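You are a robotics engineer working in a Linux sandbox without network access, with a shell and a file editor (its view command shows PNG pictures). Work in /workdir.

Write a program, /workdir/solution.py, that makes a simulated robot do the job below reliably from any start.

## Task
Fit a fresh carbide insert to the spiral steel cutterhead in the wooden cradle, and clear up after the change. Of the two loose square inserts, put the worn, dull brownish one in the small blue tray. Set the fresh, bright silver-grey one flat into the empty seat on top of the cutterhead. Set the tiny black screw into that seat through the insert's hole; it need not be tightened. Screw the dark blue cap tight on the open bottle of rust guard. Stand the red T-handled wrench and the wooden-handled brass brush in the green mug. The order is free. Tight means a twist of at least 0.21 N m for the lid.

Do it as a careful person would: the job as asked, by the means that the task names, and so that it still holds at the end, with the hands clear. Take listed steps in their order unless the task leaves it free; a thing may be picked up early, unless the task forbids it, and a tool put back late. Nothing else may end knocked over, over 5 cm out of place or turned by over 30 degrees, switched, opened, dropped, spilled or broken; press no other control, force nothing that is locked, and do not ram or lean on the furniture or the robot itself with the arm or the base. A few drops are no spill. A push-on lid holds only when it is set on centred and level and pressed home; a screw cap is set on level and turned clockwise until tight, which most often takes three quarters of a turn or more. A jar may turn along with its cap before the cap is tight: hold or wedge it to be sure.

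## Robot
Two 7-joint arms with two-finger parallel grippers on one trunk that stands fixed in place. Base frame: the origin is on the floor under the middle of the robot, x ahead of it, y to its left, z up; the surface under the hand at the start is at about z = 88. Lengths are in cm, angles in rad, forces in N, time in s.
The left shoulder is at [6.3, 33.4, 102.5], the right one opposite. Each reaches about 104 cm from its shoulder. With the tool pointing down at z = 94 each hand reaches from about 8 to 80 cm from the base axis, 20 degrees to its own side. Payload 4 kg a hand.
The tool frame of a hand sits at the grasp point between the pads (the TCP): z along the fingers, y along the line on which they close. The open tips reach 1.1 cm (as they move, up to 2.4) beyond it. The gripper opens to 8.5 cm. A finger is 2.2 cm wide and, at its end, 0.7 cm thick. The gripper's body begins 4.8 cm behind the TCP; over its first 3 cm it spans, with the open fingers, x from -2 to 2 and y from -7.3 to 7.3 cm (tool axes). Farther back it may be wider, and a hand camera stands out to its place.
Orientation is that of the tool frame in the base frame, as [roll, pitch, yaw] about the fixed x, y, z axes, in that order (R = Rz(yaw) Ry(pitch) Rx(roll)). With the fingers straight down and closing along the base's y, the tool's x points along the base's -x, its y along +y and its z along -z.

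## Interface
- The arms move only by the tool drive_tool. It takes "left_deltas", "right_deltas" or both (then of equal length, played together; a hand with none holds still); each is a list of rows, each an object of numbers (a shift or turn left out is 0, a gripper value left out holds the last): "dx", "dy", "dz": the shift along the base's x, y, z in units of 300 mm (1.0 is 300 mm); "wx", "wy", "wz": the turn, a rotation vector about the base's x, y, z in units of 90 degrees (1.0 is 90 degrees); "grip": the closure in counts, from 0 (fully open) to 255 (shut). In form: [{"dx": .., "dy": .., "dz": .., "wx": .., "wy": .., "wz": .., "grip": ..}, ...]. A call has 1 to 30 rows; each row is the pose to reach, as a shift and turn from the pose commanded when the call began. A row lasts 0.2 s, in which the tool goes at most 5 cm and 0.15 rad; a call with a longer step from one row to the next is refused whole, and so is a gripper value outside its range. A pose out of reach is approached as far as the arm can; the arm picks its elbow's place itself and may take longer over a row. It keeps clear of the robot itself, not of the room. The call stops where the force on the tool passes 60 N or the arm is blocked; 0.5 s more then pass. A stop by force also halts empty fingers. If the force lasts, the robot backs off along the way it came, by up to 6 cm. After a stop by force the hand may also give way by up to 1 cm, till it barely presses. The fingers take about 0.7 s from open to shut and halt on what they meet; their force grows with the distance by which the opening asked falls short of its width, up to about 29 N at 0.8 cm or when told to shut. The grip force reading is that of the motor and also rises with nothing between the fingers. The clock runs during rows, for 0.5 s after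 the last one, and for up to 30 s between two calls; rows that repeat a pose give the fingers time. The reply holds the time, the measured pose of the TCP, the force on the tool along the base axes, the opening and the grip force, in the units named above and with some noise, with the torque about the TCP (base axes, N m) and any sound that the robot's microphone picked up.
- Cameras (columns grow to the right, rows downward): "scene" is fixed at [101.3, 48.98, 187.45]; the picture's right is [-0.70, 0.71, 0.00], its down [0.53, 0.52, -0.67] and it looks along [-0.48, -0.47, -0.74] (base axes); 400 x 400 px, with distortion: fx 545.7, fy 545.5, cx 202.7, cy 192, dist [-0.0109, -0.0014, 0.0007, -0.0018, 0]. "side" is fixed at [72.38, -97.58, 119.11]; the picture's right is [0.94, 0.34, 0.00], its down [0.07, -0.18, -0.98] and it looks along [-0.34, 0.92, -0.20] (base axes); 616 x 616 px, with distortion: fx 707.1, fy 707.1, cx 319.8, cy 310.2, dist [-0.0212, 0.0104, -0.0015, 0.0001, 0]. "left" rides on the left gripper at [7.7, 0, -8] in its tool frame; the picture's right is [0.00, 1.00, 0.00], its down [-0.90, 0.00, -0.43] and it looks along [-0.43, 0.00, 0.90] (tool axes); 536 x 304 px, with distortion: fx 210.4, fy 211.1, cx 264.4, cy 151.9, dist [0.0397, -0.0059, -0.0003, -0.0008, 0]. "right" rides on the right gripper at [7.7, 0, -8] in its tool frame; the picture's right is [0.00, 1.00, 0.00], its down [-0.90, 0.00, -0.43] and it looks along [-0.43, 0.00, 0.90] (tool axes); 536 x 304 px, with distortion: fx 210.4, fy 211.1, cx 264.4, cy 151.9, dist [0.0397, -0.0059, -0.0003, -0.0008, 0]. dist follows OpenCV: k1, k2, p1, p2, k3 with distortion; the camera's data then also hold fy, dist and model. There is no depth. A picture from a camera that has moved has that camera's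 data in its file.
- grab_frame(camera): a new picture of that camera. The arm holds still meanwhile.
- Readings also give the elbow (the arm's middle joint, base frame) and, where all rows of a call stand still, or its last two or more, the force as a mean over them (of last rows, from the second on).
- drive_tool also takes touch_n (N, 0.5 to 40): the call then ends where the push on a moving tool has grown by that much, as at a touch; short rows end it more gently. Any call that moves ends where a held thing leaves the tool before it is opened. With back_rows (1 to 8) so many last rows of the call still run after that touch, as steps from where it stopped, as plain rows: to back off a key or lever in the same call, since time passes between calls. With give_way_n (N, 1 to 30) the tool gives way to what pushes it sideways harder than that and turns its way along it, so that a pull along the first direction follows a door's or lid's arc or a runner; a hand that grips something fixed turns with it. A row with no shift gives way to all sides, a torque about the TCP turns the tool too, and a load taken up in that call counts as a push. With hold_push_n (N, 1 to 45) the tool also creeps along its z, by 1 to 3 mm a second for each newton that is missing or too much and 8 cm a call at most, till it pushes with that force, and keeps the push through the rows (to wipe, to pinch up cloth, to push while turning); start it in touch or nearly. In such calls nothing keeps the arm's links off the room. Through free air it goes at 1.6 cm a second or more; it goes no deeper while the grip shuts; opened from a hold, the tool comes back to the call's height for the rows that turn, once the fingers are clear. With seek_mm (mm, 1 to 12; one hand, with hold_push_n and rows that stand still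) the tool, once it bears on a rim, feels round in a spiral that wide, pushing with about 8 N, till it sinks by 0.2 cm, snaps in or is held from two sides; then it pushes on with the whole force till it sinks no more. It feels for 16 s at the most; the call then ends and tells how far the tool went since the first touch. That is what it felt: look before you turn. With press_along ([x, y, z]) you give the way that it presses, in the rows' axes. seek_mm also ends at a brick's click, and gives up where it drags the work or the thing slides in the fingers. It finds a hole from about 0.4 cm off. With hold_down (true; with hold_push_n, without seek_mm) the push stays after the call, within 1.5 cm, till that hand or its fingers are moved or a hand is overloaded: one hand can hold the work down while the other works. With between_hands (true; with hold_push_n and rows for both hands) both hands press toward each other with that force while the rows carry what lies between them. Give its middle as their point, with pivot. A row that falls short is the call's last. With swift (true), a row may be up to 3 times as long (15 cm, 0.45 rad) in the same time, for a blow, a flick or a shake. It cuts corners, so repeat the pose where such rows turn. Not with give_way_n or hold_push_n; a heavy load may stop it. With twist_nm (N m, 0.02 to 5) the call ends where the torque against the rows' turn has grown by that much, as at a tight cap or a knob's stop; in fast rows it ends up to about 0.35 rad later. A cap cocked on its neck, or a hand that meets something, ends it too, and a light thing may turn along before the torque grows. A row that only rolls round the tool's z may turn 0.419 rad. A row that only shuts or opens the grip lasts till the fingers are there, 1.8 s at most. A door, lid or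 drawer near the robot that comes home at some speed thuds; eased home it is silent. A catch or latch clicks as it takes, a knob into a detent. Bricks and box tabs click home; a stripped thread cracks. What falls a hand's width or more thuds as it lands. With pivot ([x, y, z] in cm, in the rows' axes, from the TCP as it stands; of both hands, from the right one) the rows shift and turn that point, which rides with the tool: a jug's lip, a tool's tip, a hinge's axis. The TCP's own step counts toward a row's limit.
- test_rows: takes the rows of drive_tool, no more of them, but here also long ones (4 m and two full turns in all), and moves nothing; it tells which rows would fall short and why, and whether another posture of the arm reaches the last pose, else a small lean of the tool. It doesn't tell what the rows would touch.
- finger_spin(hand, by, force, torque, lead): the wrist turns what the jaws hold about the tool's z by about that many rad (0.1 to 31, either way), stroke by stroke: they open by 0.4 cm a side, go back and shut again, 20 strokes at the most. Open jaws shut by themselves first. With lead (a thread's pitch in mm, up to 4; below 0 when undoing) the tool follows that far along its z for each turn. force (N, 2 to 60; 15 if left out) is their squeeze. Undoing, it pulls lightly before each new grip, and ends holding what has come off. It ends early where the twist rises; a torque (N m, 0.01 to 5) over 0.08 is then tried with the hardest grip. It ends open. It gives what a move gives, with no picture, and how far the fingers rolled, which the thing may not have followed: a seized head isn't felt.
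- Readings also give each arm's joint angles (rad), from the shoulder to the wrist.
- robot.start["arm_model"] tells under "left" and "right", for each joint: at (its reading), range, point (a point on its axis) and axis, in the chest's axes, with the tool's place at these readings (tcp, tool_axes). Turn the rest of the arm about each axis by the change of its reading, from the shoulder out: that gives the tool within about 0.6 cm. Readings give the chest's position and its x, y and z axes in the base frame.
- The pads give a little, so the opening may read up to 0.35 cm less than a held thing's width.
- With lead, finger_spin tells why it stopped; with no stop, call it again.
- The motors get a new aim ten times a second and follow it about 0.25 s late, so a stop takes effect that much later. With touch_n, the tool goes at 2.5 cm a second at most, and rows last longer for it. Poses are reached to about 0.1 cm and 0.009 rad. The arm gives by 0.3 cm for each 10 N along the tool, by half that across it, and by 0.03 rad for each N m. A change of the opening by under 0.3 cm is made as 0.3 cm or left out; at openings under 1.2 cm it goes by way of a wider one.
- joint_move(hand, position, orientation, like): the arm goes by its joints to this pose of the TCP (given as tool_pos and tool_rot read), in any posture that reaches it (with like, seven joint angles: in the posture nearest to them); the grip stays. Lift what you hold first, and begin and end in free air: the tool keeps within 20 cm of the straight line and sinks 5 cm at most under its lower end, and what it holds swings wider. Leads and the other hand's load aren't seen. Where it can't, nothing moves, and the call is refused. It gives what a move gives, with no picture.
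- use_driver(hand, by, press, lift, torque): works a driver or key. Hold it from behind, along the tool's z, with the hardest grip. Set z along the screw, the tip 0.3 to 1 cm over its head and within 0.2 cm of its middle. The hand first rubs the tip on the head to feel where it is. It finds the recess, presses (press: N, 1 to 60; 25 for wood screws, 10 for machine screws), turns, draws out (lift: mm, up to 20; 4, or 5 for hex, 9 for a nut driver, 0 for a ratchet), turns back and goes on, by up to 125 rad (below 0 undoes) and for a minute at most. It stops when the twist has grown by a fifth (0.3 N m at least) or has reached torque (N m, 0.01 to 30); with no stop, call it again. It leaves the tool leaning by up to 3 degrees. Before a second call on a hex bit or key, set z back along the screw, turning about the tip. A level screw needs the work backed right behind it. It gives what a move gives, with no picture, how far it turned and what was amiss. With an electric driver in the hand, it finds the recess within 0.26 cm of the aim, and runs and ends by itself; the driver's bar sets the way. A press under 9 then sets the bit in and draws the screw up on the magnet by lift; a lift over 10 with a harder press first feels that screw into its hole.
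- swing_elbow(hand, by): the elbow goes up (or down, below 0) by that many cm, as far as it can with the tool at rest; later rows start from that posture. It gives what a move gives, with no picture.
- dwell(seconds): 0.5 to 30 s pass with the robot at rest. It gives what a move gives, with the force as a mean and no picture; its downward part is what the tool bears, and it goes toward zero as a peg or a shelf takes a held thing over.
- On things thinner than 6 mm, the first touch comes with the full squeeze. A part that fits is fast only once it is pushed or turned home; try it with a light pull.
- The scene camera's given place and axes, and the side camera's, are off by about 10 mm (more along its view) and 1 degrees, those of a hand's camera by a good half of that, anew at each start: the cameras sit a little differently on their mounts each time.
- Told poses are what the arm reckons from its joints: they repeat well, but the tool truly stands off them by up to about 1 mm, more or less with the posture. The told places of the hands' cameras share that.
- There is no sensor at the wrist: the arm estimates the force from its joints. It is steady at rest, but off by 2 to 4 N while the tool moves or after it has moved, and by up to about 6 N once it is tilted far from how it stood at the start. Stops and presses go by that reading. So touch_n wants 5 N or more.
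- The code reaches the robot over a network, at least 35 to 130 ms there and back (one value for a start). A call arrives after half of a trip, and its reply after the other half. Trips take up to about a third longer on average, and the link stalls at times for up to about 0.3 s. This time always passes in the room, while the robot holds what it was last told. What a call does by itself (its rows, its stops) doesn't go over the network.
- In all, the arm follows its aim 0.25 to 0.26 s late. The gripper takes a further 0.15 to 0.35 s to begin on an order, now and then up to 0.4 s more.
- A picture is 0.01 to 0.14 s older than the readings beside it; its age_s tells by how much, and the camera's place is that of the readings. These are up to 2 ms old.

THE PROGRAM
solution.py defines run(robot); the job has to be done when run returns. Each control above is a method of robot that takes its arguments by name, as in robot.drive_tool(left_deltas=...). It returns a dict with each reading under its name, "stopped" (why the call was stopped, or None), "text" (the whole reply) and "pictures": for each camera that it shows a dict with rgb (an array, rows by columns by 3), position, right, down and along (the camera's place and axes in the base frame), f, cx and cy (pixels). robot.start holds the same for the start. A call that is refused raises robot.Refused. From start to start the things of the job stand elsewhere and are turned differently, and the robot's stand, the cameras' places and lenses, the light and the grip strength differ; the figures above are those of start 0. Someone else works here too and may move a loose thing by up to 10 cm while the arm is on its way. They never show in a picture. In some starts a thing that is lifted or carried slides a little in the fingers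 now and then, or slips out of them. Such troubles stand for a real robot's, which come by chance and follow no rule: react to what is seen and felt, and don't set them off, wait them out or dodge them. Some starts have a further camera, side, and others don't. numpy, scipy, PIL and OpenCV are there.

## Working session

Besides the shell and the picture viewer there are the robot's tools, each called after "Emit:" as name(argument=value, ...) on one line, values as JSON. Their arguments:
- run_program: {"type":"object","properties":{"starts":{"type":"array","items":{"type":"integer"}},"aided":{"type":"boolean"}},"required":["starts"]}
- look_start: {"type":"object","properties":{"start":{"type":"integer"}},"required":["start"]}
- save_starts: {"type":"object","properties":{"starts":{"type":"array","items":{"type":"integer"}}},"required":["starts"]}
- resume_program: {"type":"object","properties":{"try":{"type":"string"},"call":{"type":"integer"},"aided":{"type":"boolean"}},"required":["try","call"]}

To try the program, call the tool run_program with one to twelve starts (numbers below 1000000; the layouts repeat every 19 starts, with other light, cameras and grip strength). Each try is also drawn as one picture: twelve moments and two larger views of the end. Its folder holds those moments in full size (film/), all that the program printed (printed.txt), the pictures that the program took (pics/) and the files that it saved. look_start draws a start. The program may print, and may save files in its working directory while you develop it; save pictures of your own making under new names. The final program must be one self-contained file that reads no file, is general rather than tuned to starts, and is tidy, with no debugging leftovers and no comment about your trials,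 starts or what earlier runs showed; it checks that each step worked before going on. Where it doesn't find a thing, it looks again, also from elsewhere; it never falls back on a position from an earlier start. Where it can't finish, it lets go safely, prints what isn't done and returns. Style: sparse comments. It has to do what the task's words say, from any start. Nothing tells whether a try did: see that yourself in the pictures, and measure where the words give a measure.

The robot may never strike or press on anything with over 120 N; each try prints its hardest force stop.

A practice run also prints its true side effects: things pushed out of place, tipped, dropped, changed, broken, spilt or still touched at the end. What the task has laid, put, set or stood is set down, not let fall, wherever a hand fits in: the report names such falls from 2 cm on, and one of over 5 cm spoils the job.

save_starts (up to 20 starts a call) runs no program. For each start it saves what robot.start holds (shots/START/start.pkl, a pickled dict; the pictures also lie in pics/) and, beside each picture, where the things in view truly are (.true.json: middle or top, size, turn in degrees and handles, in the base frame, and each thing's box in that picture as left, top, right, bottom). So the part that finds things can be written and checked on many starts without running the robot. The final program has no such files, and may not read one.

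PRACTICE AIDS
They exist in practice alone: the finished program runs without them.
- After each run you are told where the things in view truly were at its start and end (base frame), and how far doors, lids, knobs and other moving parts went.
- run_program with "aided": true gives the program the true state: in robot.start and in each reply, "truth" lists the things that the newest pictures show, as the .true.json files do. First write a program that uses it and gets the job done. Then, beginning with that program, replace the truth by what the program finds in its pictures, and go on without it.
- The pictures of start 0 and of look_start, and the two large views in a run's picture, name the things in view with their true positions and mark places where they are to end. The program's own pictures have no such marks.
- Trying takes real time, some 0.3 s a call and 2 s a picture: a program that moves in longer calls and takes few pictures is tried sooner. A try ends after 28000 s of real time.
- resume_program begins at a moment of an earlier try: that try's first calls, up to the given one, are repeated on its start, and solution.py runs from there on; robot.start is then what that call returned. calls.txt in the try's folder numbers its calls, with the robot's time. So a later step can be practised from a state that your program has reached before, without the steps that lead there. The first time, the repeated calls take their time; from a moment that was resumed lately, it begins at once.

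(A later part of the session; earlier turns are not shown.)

```bash
cd /workdir; ls; ls tools src; wc -l src/*.py; cat tools/lg.sh; ls runs | tail -30
```

```text
__pycache__
old
pics
runs
shots
solution.py
src
src_v1
src_v2
src_v3
src_v4
start0
tab.txt
tools
view
src:
a_core.py
b_room.py
c_arm.py
d_view.py
e_sight.py
f_cell.py
g_job.py
x_dev.py
y_truth.py
z_drop.txt
z_exp.py
z_exp2.py
z_exp3.py
z_model.py
z_p.py

tools:
base.py
build.sh
c1.py
c2.py
c3.py
cal.py
cal0.pkl
cal1.pkl
cam.py
d1.py
d10.py
d11.py
d12.py
d13.py
d14.py
d15.py
d16.py
d17.py
d2.py
d3.py
d4.py
d5.py
d6.py
d7.py
d8.py
d9.py
dev.py
e1.py
e2.py
e3.py
e31.py
e32.py
e33.py
e34.py
e35.py
e4.py
e5.py
ed.py
feat0.pkl
feat1.pkl
fing.py
fing0.pkl
g1.py
g2.py
g3.py
inh.py
kin.py
lg.sh
ls.py
mont.py
mounts.pkl
o1.txt
o2.txt
off.py
p1.py
s1.py
s2.py
s3.py
scr.py
screws.pkl
sh.py
sim.py
sl.sh
t1.py
t10.py
t11.py
t12.py
t13.py
t14.py
t15.py
t16.py
t17.py
t18.py
t19.py
t2.py
t20.py
t21.py
t22.py
t23.py
t24.py
t25.py
t26.py
t27.py
t28.py
t29.py
t3.py
t30.py
t31.py
t4.py
t5.py
t6.py
t7.py
t8.py
t9.py
tab.py
truth.py
verify.py
worn.pkl
   209 src/a_core.py
   102 src/b_room.py
   249 src/c_arm.py
   176 src/d_view.py
   249 src/e_sight.py
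   198 src/f_cell.py
   515 src/g_job.py
   151 src/x_dev.py
    73 src/y_truth.py
    36 src/z_exp.py
    21 src/z_exp2.py
    10 src/z_exp3.py
     1 src/z_model.py
     1 src/z_p.py
  1991 total
#!/bin/bash
# lg.sh RUN : short logs
for d in /workdir/runs/$1*; do echo "## $(basename $d)"; grep -E "${2:-TROUBLE|moved|REFUSED|route merit|Error|finger_spin|relay|NONE|BIG|reach|^end|passed|blocked|load (wrench|brush)}" $d/log.txt | sed "s/'centre': //; s/'foot_top_z'/z/; s/'//g; s/stopped: the twist at the wrist rose to the torque asked for/tight/" | cut -c1-${3:-150}; done
043_start3
044_start1
045_start1
046_start44
046_start45
046_start46
046_start47
046_start48
046_start49
047_start50
047_start51
047_start52
047_start53
047_start54
047_start55
047_start56
047_start57
048_start53
049_start58
049_start59
049_start60
049_start61
049_start62
049_start63
049_start64
049_start65
049_start66
049_start67
049_start68
049_start69
```

```bash
cd /workdir; cat src/g_job.py
```

```text
Plan = namedtuple("Plan", "score arm pose width direct name spot toppled", defaults=(False,))
TIPS_DOWN = BENCH + 2.38
OPENINGS = {"worn": 2.3, "fresh": 2.3, "screw": 1.9, "cap": 4.6}
RELEASES = {"worn": 2.3, "fresh": 1.9, "screw": 1.5, "cap": 5.0, "wrench": 1.4, "brush": 4.5}


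def rod_grasps(name, spot):
    """Ways to grip a lying tool: (TCP pose, opening, whether it can be stood up from there)."""
    frame, level = frame_of(spot), frame_of(spot._replace(roll=0.0))[1]

    def grasp(point, R, width, thick, aside=0.0, depth=0.8):
        point, R = moved(np.array(point), frame) + level[:, 1] * aside, level @ R
        corners = np.array([(x, y, fingertip(thick) - 0.4) for x in (-0.7, 0.7) for y in (-1, 1)]) * [1, width / 2 + 0.7, 1] @ R.T
        limits = (UP, point[2] - BENCH - 0.2), (level[:, 2], depth)
        advance = min(((corners @ up).min() - 0.4 + room) / -(R[:, 2] @ up) for up, room in limits)
        return (point + R[:, 2] * advance, R), width

    def swung(roll, tilt, flip):
        return turn([roll, 0, 0]) @ turn([0, tilt, 0]) @ attitude(flip)

    for flip in (0, PI):
        if name == "wrench":
            for (x, tilt), roll in product(((7.6, 0.68), (7.85, 0.56)), (0, 0.15, -0.15)):
                yield *grasp((x, 0, 0), swung(roll, tilt, flip), 2.0, 0.55), True
            for x, tilt in product((7.0, 4.0), (0, -0.3, -0.6)):
                yield *grasp((x, 0, (x - 11) * SHAFT_SLOPE), swung(0, tilt, flip), 2.0, 0.55), False
            for y, roll in product((-2.4, 2.4), (0, 0.35, -0.35, 0.65, -0.65)):
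                yield *grasp((11, y, 0), swung(roll, 0, flip + PI / 2), 3.6, 2.0), False
            continue
        thick = 1.1 + 0.7 * abs(math.sin(spot.roll))
        for x, tilt, roll in product((14.0, 17.5, 11.5, 9.0), (0.65, 0.45, 0.25, 0.0, -0.4), (0, 0.22, -0.22)):
            yield *grasp((x, 0, 0), swung(roll, tilt, flip), thick + 1.2, thick), x > 11 and tilt >= 0
        for tilt, roll in product((0.0, 0.4, -0.4), (0.36, -0.36)):
            if thick > 1.5:
                yield *grasp((3.8, 1.3, 0), swung(roll, tilt, flip), 2.4, 1.2, depth=1.1), False
            else:
                for x in (9.0, 12.0, 16.0):
                    yield *grasp((x, 0, 0), swung(roll, tilt, flip), 4.0, thick, -2.6 * roll), False


def aligned(grasp):
    """The brush's frame in the hand once the pads have turned its flat sides to them and centred it."""
    p, R = grasp
    R = R @ turn([wrap(math.atan2(R[1, 2], R[1, 1]), PI / 2), 0, 0])
    return p * [1, 0, 1], R


class Job(Cell):
    """The steps of the job."""

    def __init__(self, robot):
        super().__init__(robot)
        self.misses = []

    def goal_poses(self, name):
        """Tool poses at which a small thing can be set into its place."""
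        if name == "worn":
            tray = self.find("tray")
            return [(at_height(tray.p, TIPS_DOWN + 0.3), attitude(tray.yaw + a)) for a in around(8)]
        if name == "cap":
            return [(self.find("bottle").p + UP * 2, attitude(a)) for a in around(8)]
        seat = self.find("seat")
        return [(seat.p + UP * 2.6, attitude(seat.yaw + a)) for a in (PI / 2, -PI / 2)]

    def goal_pose(self, name, arm):
        skip = {"worn": "tray", "cap": "bottle"}.get(name, "seat"), name
        return best((arm.ease([pose, raised(pose, 4)], OPENINGS[name], skip=skip), pose) for pose in self.goal_poses(name))

    @staticmethod
    def access(arm, name, spot, pose, width):
        """How well the arm can come down to this grip on a small thing and see it on the way."""
        poses = [raised(pose, 0.5), backed(pose, 3), raised(backed(pose, 3), 2.5)]
        ease = arm.ease(poses, width, skip=(name,))
        return ease - 1.5 * (1 - min(arm.outlook(each, spot.p, (name,)) for each in poses[1:])) if ease > -3 else ease

    def plan_small(self, name, spot):
        plans, width = [], OPENINGS[name]
        for arm in self.arms:
            there = self.goal_pose(name, arm)[0]
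            if name == "cap":
                there = min(there, self.holds(arm.other)[0][0])
            for yaw, lean in product(spot.yaw + around(4 if name in ("worn", "fresh") else 16), (0, 0.22, -0.22, 0.42, -0.42)):
                R = attitude(yaw, lean)
                corner = R @ [-0.6 * np.sign(lean), 0, TIPS_DOWN - BENCH - 0.5]
                pose = at_height(spot.p, BENCH + 0.5) - corner, R
                here = self.access(arm, name, spot, pose, width)
                direct = there > -1 and not lean
                score = here + 0.5 * min(there, 1.1) if direct else min(here, 0.6) - 0.3 - 0.3 * abs(lean) - (there < -1)
                plans.append(Plan(score, arm, pose, width, direct, name, spot._replace(yaw=yaw)))
        return best(plans)

    def plan_toppled(self, spot):
        """Here a direct grip is one that can turn the screw from its head onto its side, or from there onto its foot."""
        if spot.pitch > 2.5:
            grips = [(yaw, attitude(yaw, -0.45), (0.15, 0, 2.39), 0.42, True) for yaw in around(16)]
        else:
            grips = [(spot.yaw, attitude(spot.yaw + flip, lean), (-0.7 * np.sign(lean), 0, 2.05), ON_SIDE[0], lean > 0.8)
                     for flip, lean in ((PI, 0.87), *product((0, PI), (0, 0.4, -0.4)))]
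        plans, width = [], OPENINGS["screw"]
        for arm, (yaw, R, contact, high, direct) in product(self.arms, grips):
            pose = at_height(spot.p, BENCH + high) - R @ contact, R
            ease = self.access(arm, "screw", spot, pose, width)
            plans.append(Plan(ease - 0.9 * (not direct), arm, pose, width, direct, "screw", spot._replace(yaw=yaw), True))
        return best(plans)

    def holds(self, arm, company=False):
        """Poses for a hand round the bottle, each with its ease, the best first."""
        bottle = self.find("bottle")
        poses = [(at_height(bottle.p, BENCH + high), attitude(yaw, PI / 2 - slant))
                 for yaw in around(24) for high, slant in ((7.5, 0.25), (7.0, 0.42))]
        return ranked((arm.ease([pose, backed(pose, 6), backed(pose, 11)], WIDE, NOTHING, ("bottle", "cap"), 3.0, company), pose)
                      for pose in poses)

    def stand_frame(self, name, facing):
        """Where to stand a tool for a hand that points along facing: (room on the way down, frame)."""
        floor, ahead = at_height(self.find("mug").p, BENCH + MUG_FLOOR + 0.2), heading(facing)
        upright = np.array([UP, np.cross(-ahead, UP), -ahead]).T
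        if name == "wrench":
            return 1.0, (floor - ahead * 3.0 + upright[:, 1] * 0.8, turn(np.cross(UP, ahead) * 0.54) @ upright)
        section = RODS[name][RODS[name][:, 0] < 1.0]
        feet = (floor - upright @ section[:, :3].mean(0) * [1, 1, 0] + heading(around(18)) * np.arange(0.3, 2.2, 0.3)[:, None, None]).reshape(-1, 1, 1, 3)
        passing = feet + np.outer(np.arange(0, 12, 0.6), UP)[:, None] + section[:, :3] @ upright.T
        rooms = (self.distance(passing, only=("mug", "wrench")) - section[:, 3]).min((1, 2))
        return rooms.max(), (feet[rooms.argmax(), 0, 0], upright)

    def plan_stand(self, name, arm, grip):
        """The best tool pose for standing up a tool that is held at grip (the TCP in its frame)."""
        options = []
        for facing in around(24):
            pose = compose((self.find("mug").p - UP * 8.6, np.array([UP, np.cross(UP, heading(facing)), -heading(facing)]).T), grip)
            if name == "brush" and min(arm.chain.comfort(pose), arm.chain.comfort(raised(pose, 12))) < 0:
                continue
            room, frame = self.stand_frame(name, facing)
            pose = compose(frame, grip)
            poses = [raised(pose, by) for by in (0, 4, 8, 12)] + [backed(pose, by) for by in (1.5, 3, 7)]
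            ease = arm.ease(poses, RELEASES[name], skip=(name,), want=0.25 if name == "wrench" else 1.5)
            options.append((ease - 1.5 * max(0.0, 0.7 - room), pose))
        return best(options or [(-9.0, None)])

    def plan_rod(self, name, spot):
        plans = []
        for arm, (pose, width, direct) in product(self.arms, rod_grasps(name, spot)):
            ease = arm.ease([pose, backed(pose, 3), raised(backed(pose, 3), 3)], width, skip=(name,), want=1.0)
            doubt = 0.7 * sum(norm(pose[0] - miss) < 1.5 for miss in self.misses)
            plans.append(Plan(ease - doubt, arm, pose, width, direct, name, spot))
        plans = ranked(plans)
        options = [plans[0]._replace(score=plans[0].score - 1.5, direct=False)]
        for plan in [plan for plan in plans if plan.direct and plan.score > 0]:
            if plan.score <= best(options).score:
                break
            grip = compose(invert(frame_of(spot)), plan.pose)
            score = min(plan.score, self.plan_stand(name, plan.arm, grip)[0])
            if score > -0.15:
                options.append(plan._replace(score=score))
            if score > 0.8:
                break
        return best(options)

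    def plan(self, name, spot):
        if name in RODS:
            return self.plan_rod(name, spot)
        return self.plan_toppled(spot) if spot.pitch > 0.5 else self.plan_small(name, spot)

    def approach(self, name):
        """Bring a hand close over a thing, looking again as it comes; returns the plan to grip it."""
        for _ in range(6):
            plan = self.plan(name, self.inspect_screw() if name == "screw" else self.find(name))
            if plan.score < -2.2:
                break
            arm = plan.arm
            grip = compose(invert(frame_of(plan.spot)), plan.pose)
            arm.other.park()
            arm.grip(plan.width)
            arm.go(raised(backed(plan.pose, 3), 2.5))
            for high in (3.0, 1.8):
                seen = self.sight(name, arm)
                if seen is None or apart(seen.p, plan.spot.p) > 1.2:
                    break
                seen = seen._replace(yaw=plan.spot.yaw + wrap(seen.yaw - plan.spot.yaw, SYMMETRY[name]))
                if abs(seen.yaw - plan.spot.yaw) > 0.3:
                    break
                plan = plan._replace(spot=seen, pose=compose(frame_of(seen), grip))
                if high < 2:
                    return plan
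                arm.line(backed(plan.pose, 2.0), 1.5)
            arm.line(raised(arm.pose, 3))
        raise Trouble(f"no way to get at the {name}")

    def squeeze_lightly(self, arm, size, ask, least, **options):
        """Close on a tiny part with little force: a hard grip shoots it out."""
        floor = arm.pose[0][2]
        for _ in range(7):
            arm.grip(size + 0.4, 4, **options)
            arm.grip(ask, 4, **options)
            if least < arm.squeeze < 12 or arm.pose[0][2] > floor + 0.17:
                return
            ask += 0.02 if arm.squeeze >= 12 else -0.02

    def take(self, name):
        """Grip a thing and lift it a little; returns the arm that holds it."""
        plan = self.approach(name)
        arm, pose = plan.arm, plan.pose
        if name in ("worn", "fresh"):
            arm.settle(raised(pose, 0.5))
            arm.feel(-UP * 1.2)
            self.squeeze_lightly(arm, INSERT_SIDE - 0.05, INSERT_SIDE - 0.08, 3.0, hold_push_n=5)
        elif name == "screw":
            arm.settle(raised(pose, 0.4 if plan.toppled else 0.28))
            if plan.toppled:
                arm.feel(-UP, force=5.0)
            if plan.spot.pitch == ON_HEAD[1]:
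                arm.grip(0.0)
            else:
                self.squeeze_lightly(arm, SCREW_WIDE, SCREW_WIDE - 0.1, 0.8)
        else:
            pose = raised(pose, 0.25 if name == "cap" else 0.1)
            if not arm.feel(pose[0] - arm.pose[0], 0.3, 8.0):
                arm.settle(pose, 0.1)
            if norm(arm.pose[0] - pose[0]) < 0.6:
                arm.grip(0.0)
            if not 0.25 < arm.opening < plan.width - 0.4:
                self.misses.append(pose[0])
                raise Trouble(f"the fingers do not get round the {name}")
        arm.held = plan
        arm.grasp = compose(invert((at_height(pose[0], arm.pose[0][2]), pose[1])), frame_of(plan.spot))
        if name == "brush":
            arm.grasp = aligned(arm.grasp)
        del self.spots[name], self.shapes[name]
        arm.line(raised(backed(pose, 1.5), 1.5), 0.5)
        self.check_load(arm)
        if name not in RODS:
            self.measure_load(arm)
        return arm

    def let_go(self, arm, width=None):
        arm.grip(width or RELEASES[arm.held.name], 3)
        arm.held = None
        return spot_at(compose(arm.pose, arm.grasp))

    def lay_down(self, arm, spot):
        """Set the held thing on the bench as it lay before."""
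        held = arm.held
        pose = compose(frame_of(spot), invert(arm.grasp))
        arm.go(raised(pose, 2.0))
        arm.line(raised(pose, 0.6), 0.7)
        arm.feel(-UP * 1.2)
        self.let_go(arm, held.width)
        arm.line(raised(backed(pose, 3), 2), 1.0)
        self.note(held.name, spot)

    def relay_spot(self, arm):
        """A bare place within this arm's reach from which the held thing can be taken to its goal."""
        held, grip = arm.held, invert(arm.grasp)
        body = RODS.get(held.name, np.array([[0, 0, 0.5, 2.0]]))
        high, roll = min(RESTS.get(held.name, [(TOPS[held.name], 0.0)]), key=lambda rest: abs(wrap(rest[1] - held.spot.roll)))
        pitch, yaws, options = 0.0, around(8) if held.name in RODS else [held.spot.yaw], []
        if held.toppled:
            high, pitch = ON_SIDE if not held.direct else (1.25, 1.82) if held.spot.pitch == ON_HEAD[1] else (SCREW_TALL, 0.1)
            yaws = held.spot.yaw + around(8)
        for x, y, yaw in product(range(30, 72, 3), range(-45, 46, 3), yaws):
            spot = Spot(np.array([x, y, BENCH + high]), yaw, pitch=pitch, roll=roll)
            balls = placed(body, frame_of(spot))
            room = (self.distance(balls[:, :3]) - balls[:, 3]).min()
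            if room > 1.2:
                ease = arm.ease([compose(frame_of(spot), grip)], held.width)
                if ease > 0.3:
                    options.append((min(room, 3.5) - 0.04 * apart(spot.p, held.spot.p) - 0.1 * abs(wrap(yaw - held.spot.yaw)), spot))
        tried = [(-0.15, held.spot)]
        for _, spot in ranked(options):
            if all(apart(spot.p, other.p) > 5 or spot.yaw != other.yaw for _, other in tried[1:]):
                plan = self.plan(held.name, spot)
                tried.append((plan.score if plan.direct else -9.0, spot))
                if tried[-1][0] > 0.5 or len(tried) > 100:
                    break
        spot = best(tried)[1]
        if spot is held.spot:
            raise Trouble(f"no place to hand the {held.name} on")
        return spot

    def fetch(self, name):
        """Take a thing in a grip that can bring it to its goal, by way of the bench if need be."""
        for _ in range(5):
            arm = self.take(name)
            if arm.held.direct and not arm.held.toppled:
                return arm
            self.lay_down(arm, self.relay_spot(arm))
        raise Trouble(f"no grip brings the {name} to its place")

    def hover(self, arm, target, high):
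        """Carry the held thing over its goal and see the goal there."""
        name = arm.held.name
        for _ in range(4):
            before, (ease, pose) = self.find(target), self.goal_pose(name, arm)
            if ease < -1:
                break
            arm.go(raised(pose, high))
            seen = self.sight(target, arm)
            if seen and apart(seen.p, before.p) < 1.5:
                return pose[0] + seen.p - before.p, turn(UP * wrap(seen.yaw - before.yaw, SYMMETRY[target])) @ pose[1]
        raise Trouble(f"no way to bring the {name} to the {target}")

    def discard_worn(self):
        arm = self.fetch("worn")
        pose = self.hover(arm, "tray", 4.0)
        self.check_load(arm)
        arm.line(raised(pose, 0.7), 1.0)
        arm.feel(-UP * 1.4)
        spot = self.let_go(arm)
        arm.line(raised(pose, 3.0), 1.0)
        self.confirm("worn", arm, spot, 0.6)

    def lower_to_seat(self, arm, ahead, aside=0.0):
        """Touch the held part down this far off the seat's middle; returns the pose with the fingertips on its shoulder."""
        pose = self.hover(arm, "seat", 3.5)
        arm.line((pose[0] + UP * 3.5 - heading(self.find("seat").yaw) * 8, pose[1]), 1.5)
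        self.measure_load(arm)
        arm.line(raised(pose, 3.5), 1.5)
        arm.line(raised(pose, 1.6), 1.0)
        seat = self.sight("seat", arm) or self.find("seat")
        self.check_load(arm)
        aim = seat.p + heading(seat.yaw) * ahead + pose[1][:, 0] * (aside - arm.grasp[0][0])
        pose = at_height(aim, pose[0][2]), pose[1]
        arm.settle(raised(pose, 0.55), 0.05)
        arm.feel(-UP * 1.2, force=5.0)
        return pose

    def seat_insert(self):
        """Lay the insert just clear of the seat's shoulder, then slide it home under the fingertips."""
        arm = self.fetch("fresh")
        pose, seat = self.lower_to_seat(arm, 0.25), self.find("seat")
        home, ahead = seat._replace(p=seat.p + UP * INSERT_THICK), heading(seat.yaw)
        expected = home._replace(p=at_height(self.let_go(arm).p, home.p[2]))
        for slides in range(4):
            arm.line(raised(pose, 2.0), 0.7)
            arm.grip(RELEASES["fresh"])
            off = self.confirm("fresh", arm, expected, 0.5).p - home.p
            if slides and norm(off) < 0.07 + 0.06 * slides:
                return
            arm.grip(0.0)
            arm.settle((at_height(home.p + off + ahead * 0.25, pose[0][2] + 0.45), pose[1]), 0.08)
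            arm.feel(-UP, force=5.0)
            end = arm.pose[0] - off - ahead * 0.15, pose[1]
            arm.play(sweep(arm.pose, end, 0.1) + [end], hold_push_n=5)
            expected = home
        self.last["fresh"] = home.p
        raise Trouble("the insert does not slide home")

    def seat_screw(self):
        """Set the screw in and give it a turn; it has caught its thread if it stays under a light pull."""
        arm = self.fetch("screw")
        plan = arm.held
        for aside in (0.0, 0.15, -0.15):
            pose, seat = self.lower_to_seat(arm, 0.0, aside), self.find("seat")
            self.let_go(arm)
            arm.settle(raised(pose, 0.2), 0.08)
            self.call("finger_spin", hand=arm.side, by=2 * PI, force=4, lead=0.8)
            self.squeeze_lightly(arm, SCREW_WIDE, SCREW_WIDE - 0.1, 0.8)
            arm.line(raised(arm.pose, 0.8), 0.2)
            arm.line(raised(arm.pose, 1.2), 0.7)
            if arm.squeeze < 0.6:
                arm.grip(RELEASES["screw"])
                arm.go(raised(pose, 2.0))
                return self.confirm("screw", arm, seat._replace(p=seat.p + UP * SCREW_TALL), 0.2)
            arm.held = plan
        raise Trouble("the screw does not catch in the seat")

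    def steady_bottle(self, holder):
        """Close the free hand round the bottle, watched by the hand that hovers over it."""
        holder.grip(WIDE)
        for _ in range(4):
            before, poses = self.find("bottle"), [pose for ease, pose in self.holds(holder, True)[:10] if ease > -0.5]
            if not poses:
                break
            pose = next((pose for pose in poses if holder.can_go(backed(pose, 11))), poses[0])
            holder.go(backed(pose, 11))
            seen = self.sight("bottle", holder.other)
            if seen and apart(seen.p, before.p) < 1.0:
                pose = pose[0] + seen.p - before.p, pose[1]
                holder.line(pose, 1.5)
                for width in (BOTTLE_WIDE + 0.5, 0.0):
                    holder.grip(width)
                if abs(holder.opening - BOTTLE_WIDE) < 0.8:
                    return pose
                holder.grip(WIDE)
                holder.line(backed(pose, 11), 1.5)
            self.hover(holder.other, "bottle", 7.0)
        raise Trouble("no way to hold the bottle")

    def set_cap_on(self, arm, pose):
        """Lower the cap from this pose over the neck, feeling round where it catches on the rim; returns the neck's top."""
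        for again in (False, True):
            if again:
                arm.line(pose, 1.5)
            neck = (self.sight("bottle", arm) or self.find("bottle")).p
            self.check_load(arm)
            arm.settle((neck - pose[1][:, 0] * arm.grasp[0][0] + UP * 3.2, pose[1]), 0.08)
            arm.feel(-UP * 2.5, 0.15)
            if compose(arm.pose, arm.grasp)[0][2] > neck[2] + 1.0:
                arm.play([arm.pose] * 2, hold_push_n=8, seek_mm=4)
            if compose(arm.pose, arm.grasp)[0][2] < neck[2] + 1.0:
                break
        return neck

    def screw_on(self, arm, neck):
        """Turn the cap till it is tight; one that jams early is cocked and is undone again. Returns whether it worked."""
        rolled = 0.0
        for _ in range(5):
            reply = self.call("finger_spin", hand=arm.side, by=8.0, force=25, torque=0.35, lead=3.0)
            rolled += abs(reply["fingers rolled"])
            if "twist" in reply["text"]:
                if rolled > 2.8:
                    return True
                self.call("finger_spin", hand=arm.side, by=-rolled - 2.0, force=40, lead=-3.0)
                rolled = 0.0
            arm.grip(OPENINGS["cap"])
            arm.settle((neck + UP * 1.65, arm.pose[1]), 0.1)
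        return False

    def close_bottle(self):
        arm = self.fetch("cap")
        self.hover(arm, "bottle", 7.0)
        hold = self.steady_bottle(arm.other)
        neck = self.set_cap_on(arm, arm.pose)
        tight = self.screw_on(arm, neck)
        self.let_go(arm)
        arm.line(raised(arm.pose, 6), 1.5)
        arm.other.grip(WIDE)
        arm.other.line(backed(hold, 11), 1.5)
        self.confirm("cap", arm, Spot(neck + UP * 0.35), 0.4)
        if not tight:
            raise Trouble("the cap is not tight")

    def stand(self, name):
        arm = self.fetch(name)
        for _ in range(4):
            grasp, before = arm.grasp, self.find("mug")
            ease, pose = self.plan_stand(name, arm, invert(grasp))
            if ease < -0.3:
                break
            inward = unit(at_height(compose(pose, grasp)[1][:, 0], 0)) * (0.9 if name == "wrench" else 0.0)
            arm.go((pose[0] + inward + UP * 12, pose[1]))
            self.look_at(before.p + UP * 3, 28, arm.other, ways=(pose[1][:, 1], -pose[1][:, 1]))
            seen = self.sight("mug", arm.other)
            self.check_load(arm)
            self.measure_load(arm, [arm.other.look()])
            if seen is None or apart(seen.p, before.p) > 1.0 or norm(arm.grasp[0] - grasp[0]) > 0.8:
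                continue
            pose = pose[0] + seen.p - before.p - pose[1] @ (arm.grasp[0] - grasp[0]), pose[1]
            arm.line((pose[0] + inward + UP * 11.5, pose[1]), 1.0)
            if not arm.feel(-UP * 9.5, 0.45):
                arm.line(raised(pose, 1.2), 0.5)
                arm.feel(-UP * 2.4, force=12.0 if name == "wrench" else 6.0)
                self.let_go(arm)
                arm.line(backed(pose, 7), 1.0)
                return self.confirm_standing(name, arm)
            arm.line((pose[0] + inward + UP * 12, pose[1]), 1.5)
        raise Trouble(f"no way to stand the {name} in the mug")

    def recover(self):
        """Get the hands into free air and set down what is still held."""
        for arm in self.arms:
            if not arm.held and arm.pose[0][2] < BENCH + 22:
                arm.grip(WIDE if arm.opening > 4.5 else max(arm.opening, 2.3))
                arm.play(sweep(arm.pose, backed(arm.pose, 11 if arm.opening > 6 else 5), 1.5))
        for arm in self.arms:
            for fresh_place in (False, True):
                if arm.held:
                    with suppress(Trouble):
                        arm.other.park()
                        self.lay_down(arm, self.relay_spot(arm) if fresh_place else arm.held.spot)
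            if arm.held:
                arm.feel(UP * (BENCH - arm.pose[0][2]), 0.5)
                self.lose(arm.held.name, frame_of(self.let_go(arm)))
                arm.play(sweep(arm.pose, backed(arm.pose, 5), 1.5))

    def attempt(self, name, step):
        """Try a step till it works; returns whether it did."""
        for _ in range(8):
            try:
                step()
                return True
            except Trouble as trouble:
                print(trouble)
            with suppress(Trouble):
                self.recover()
            try:
                self.find(name)
            except Trouble as trouble:
                print(trouble)
                break
        return False

    def work(self):
        """Do the job; returns the things that are not in their places."""
        steps = {"cap": self.close_bottle, "worn": self.discard_worn, "fresh": self.seat_insert, "screw": self.seat_screw,
                 **{name: partial(self.stand, name) for name in RODS}}
        with suppress(Trouble):
            for arm in self.arms:
                arm.reset()
            self.survey(TOPS)
        left = []
        for name, step in steps.items():
            if name == "screw" and "fresh" in left or not self.attempt(name, step):
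                left.append(name)
        for arm in self.arms:
            with suppress(Trouble):
                arm.park()
        return left


def run(robot):
    left = Job(robot).work()
    print(f"not done: {', '.join(left)}" if left else "all done")
```

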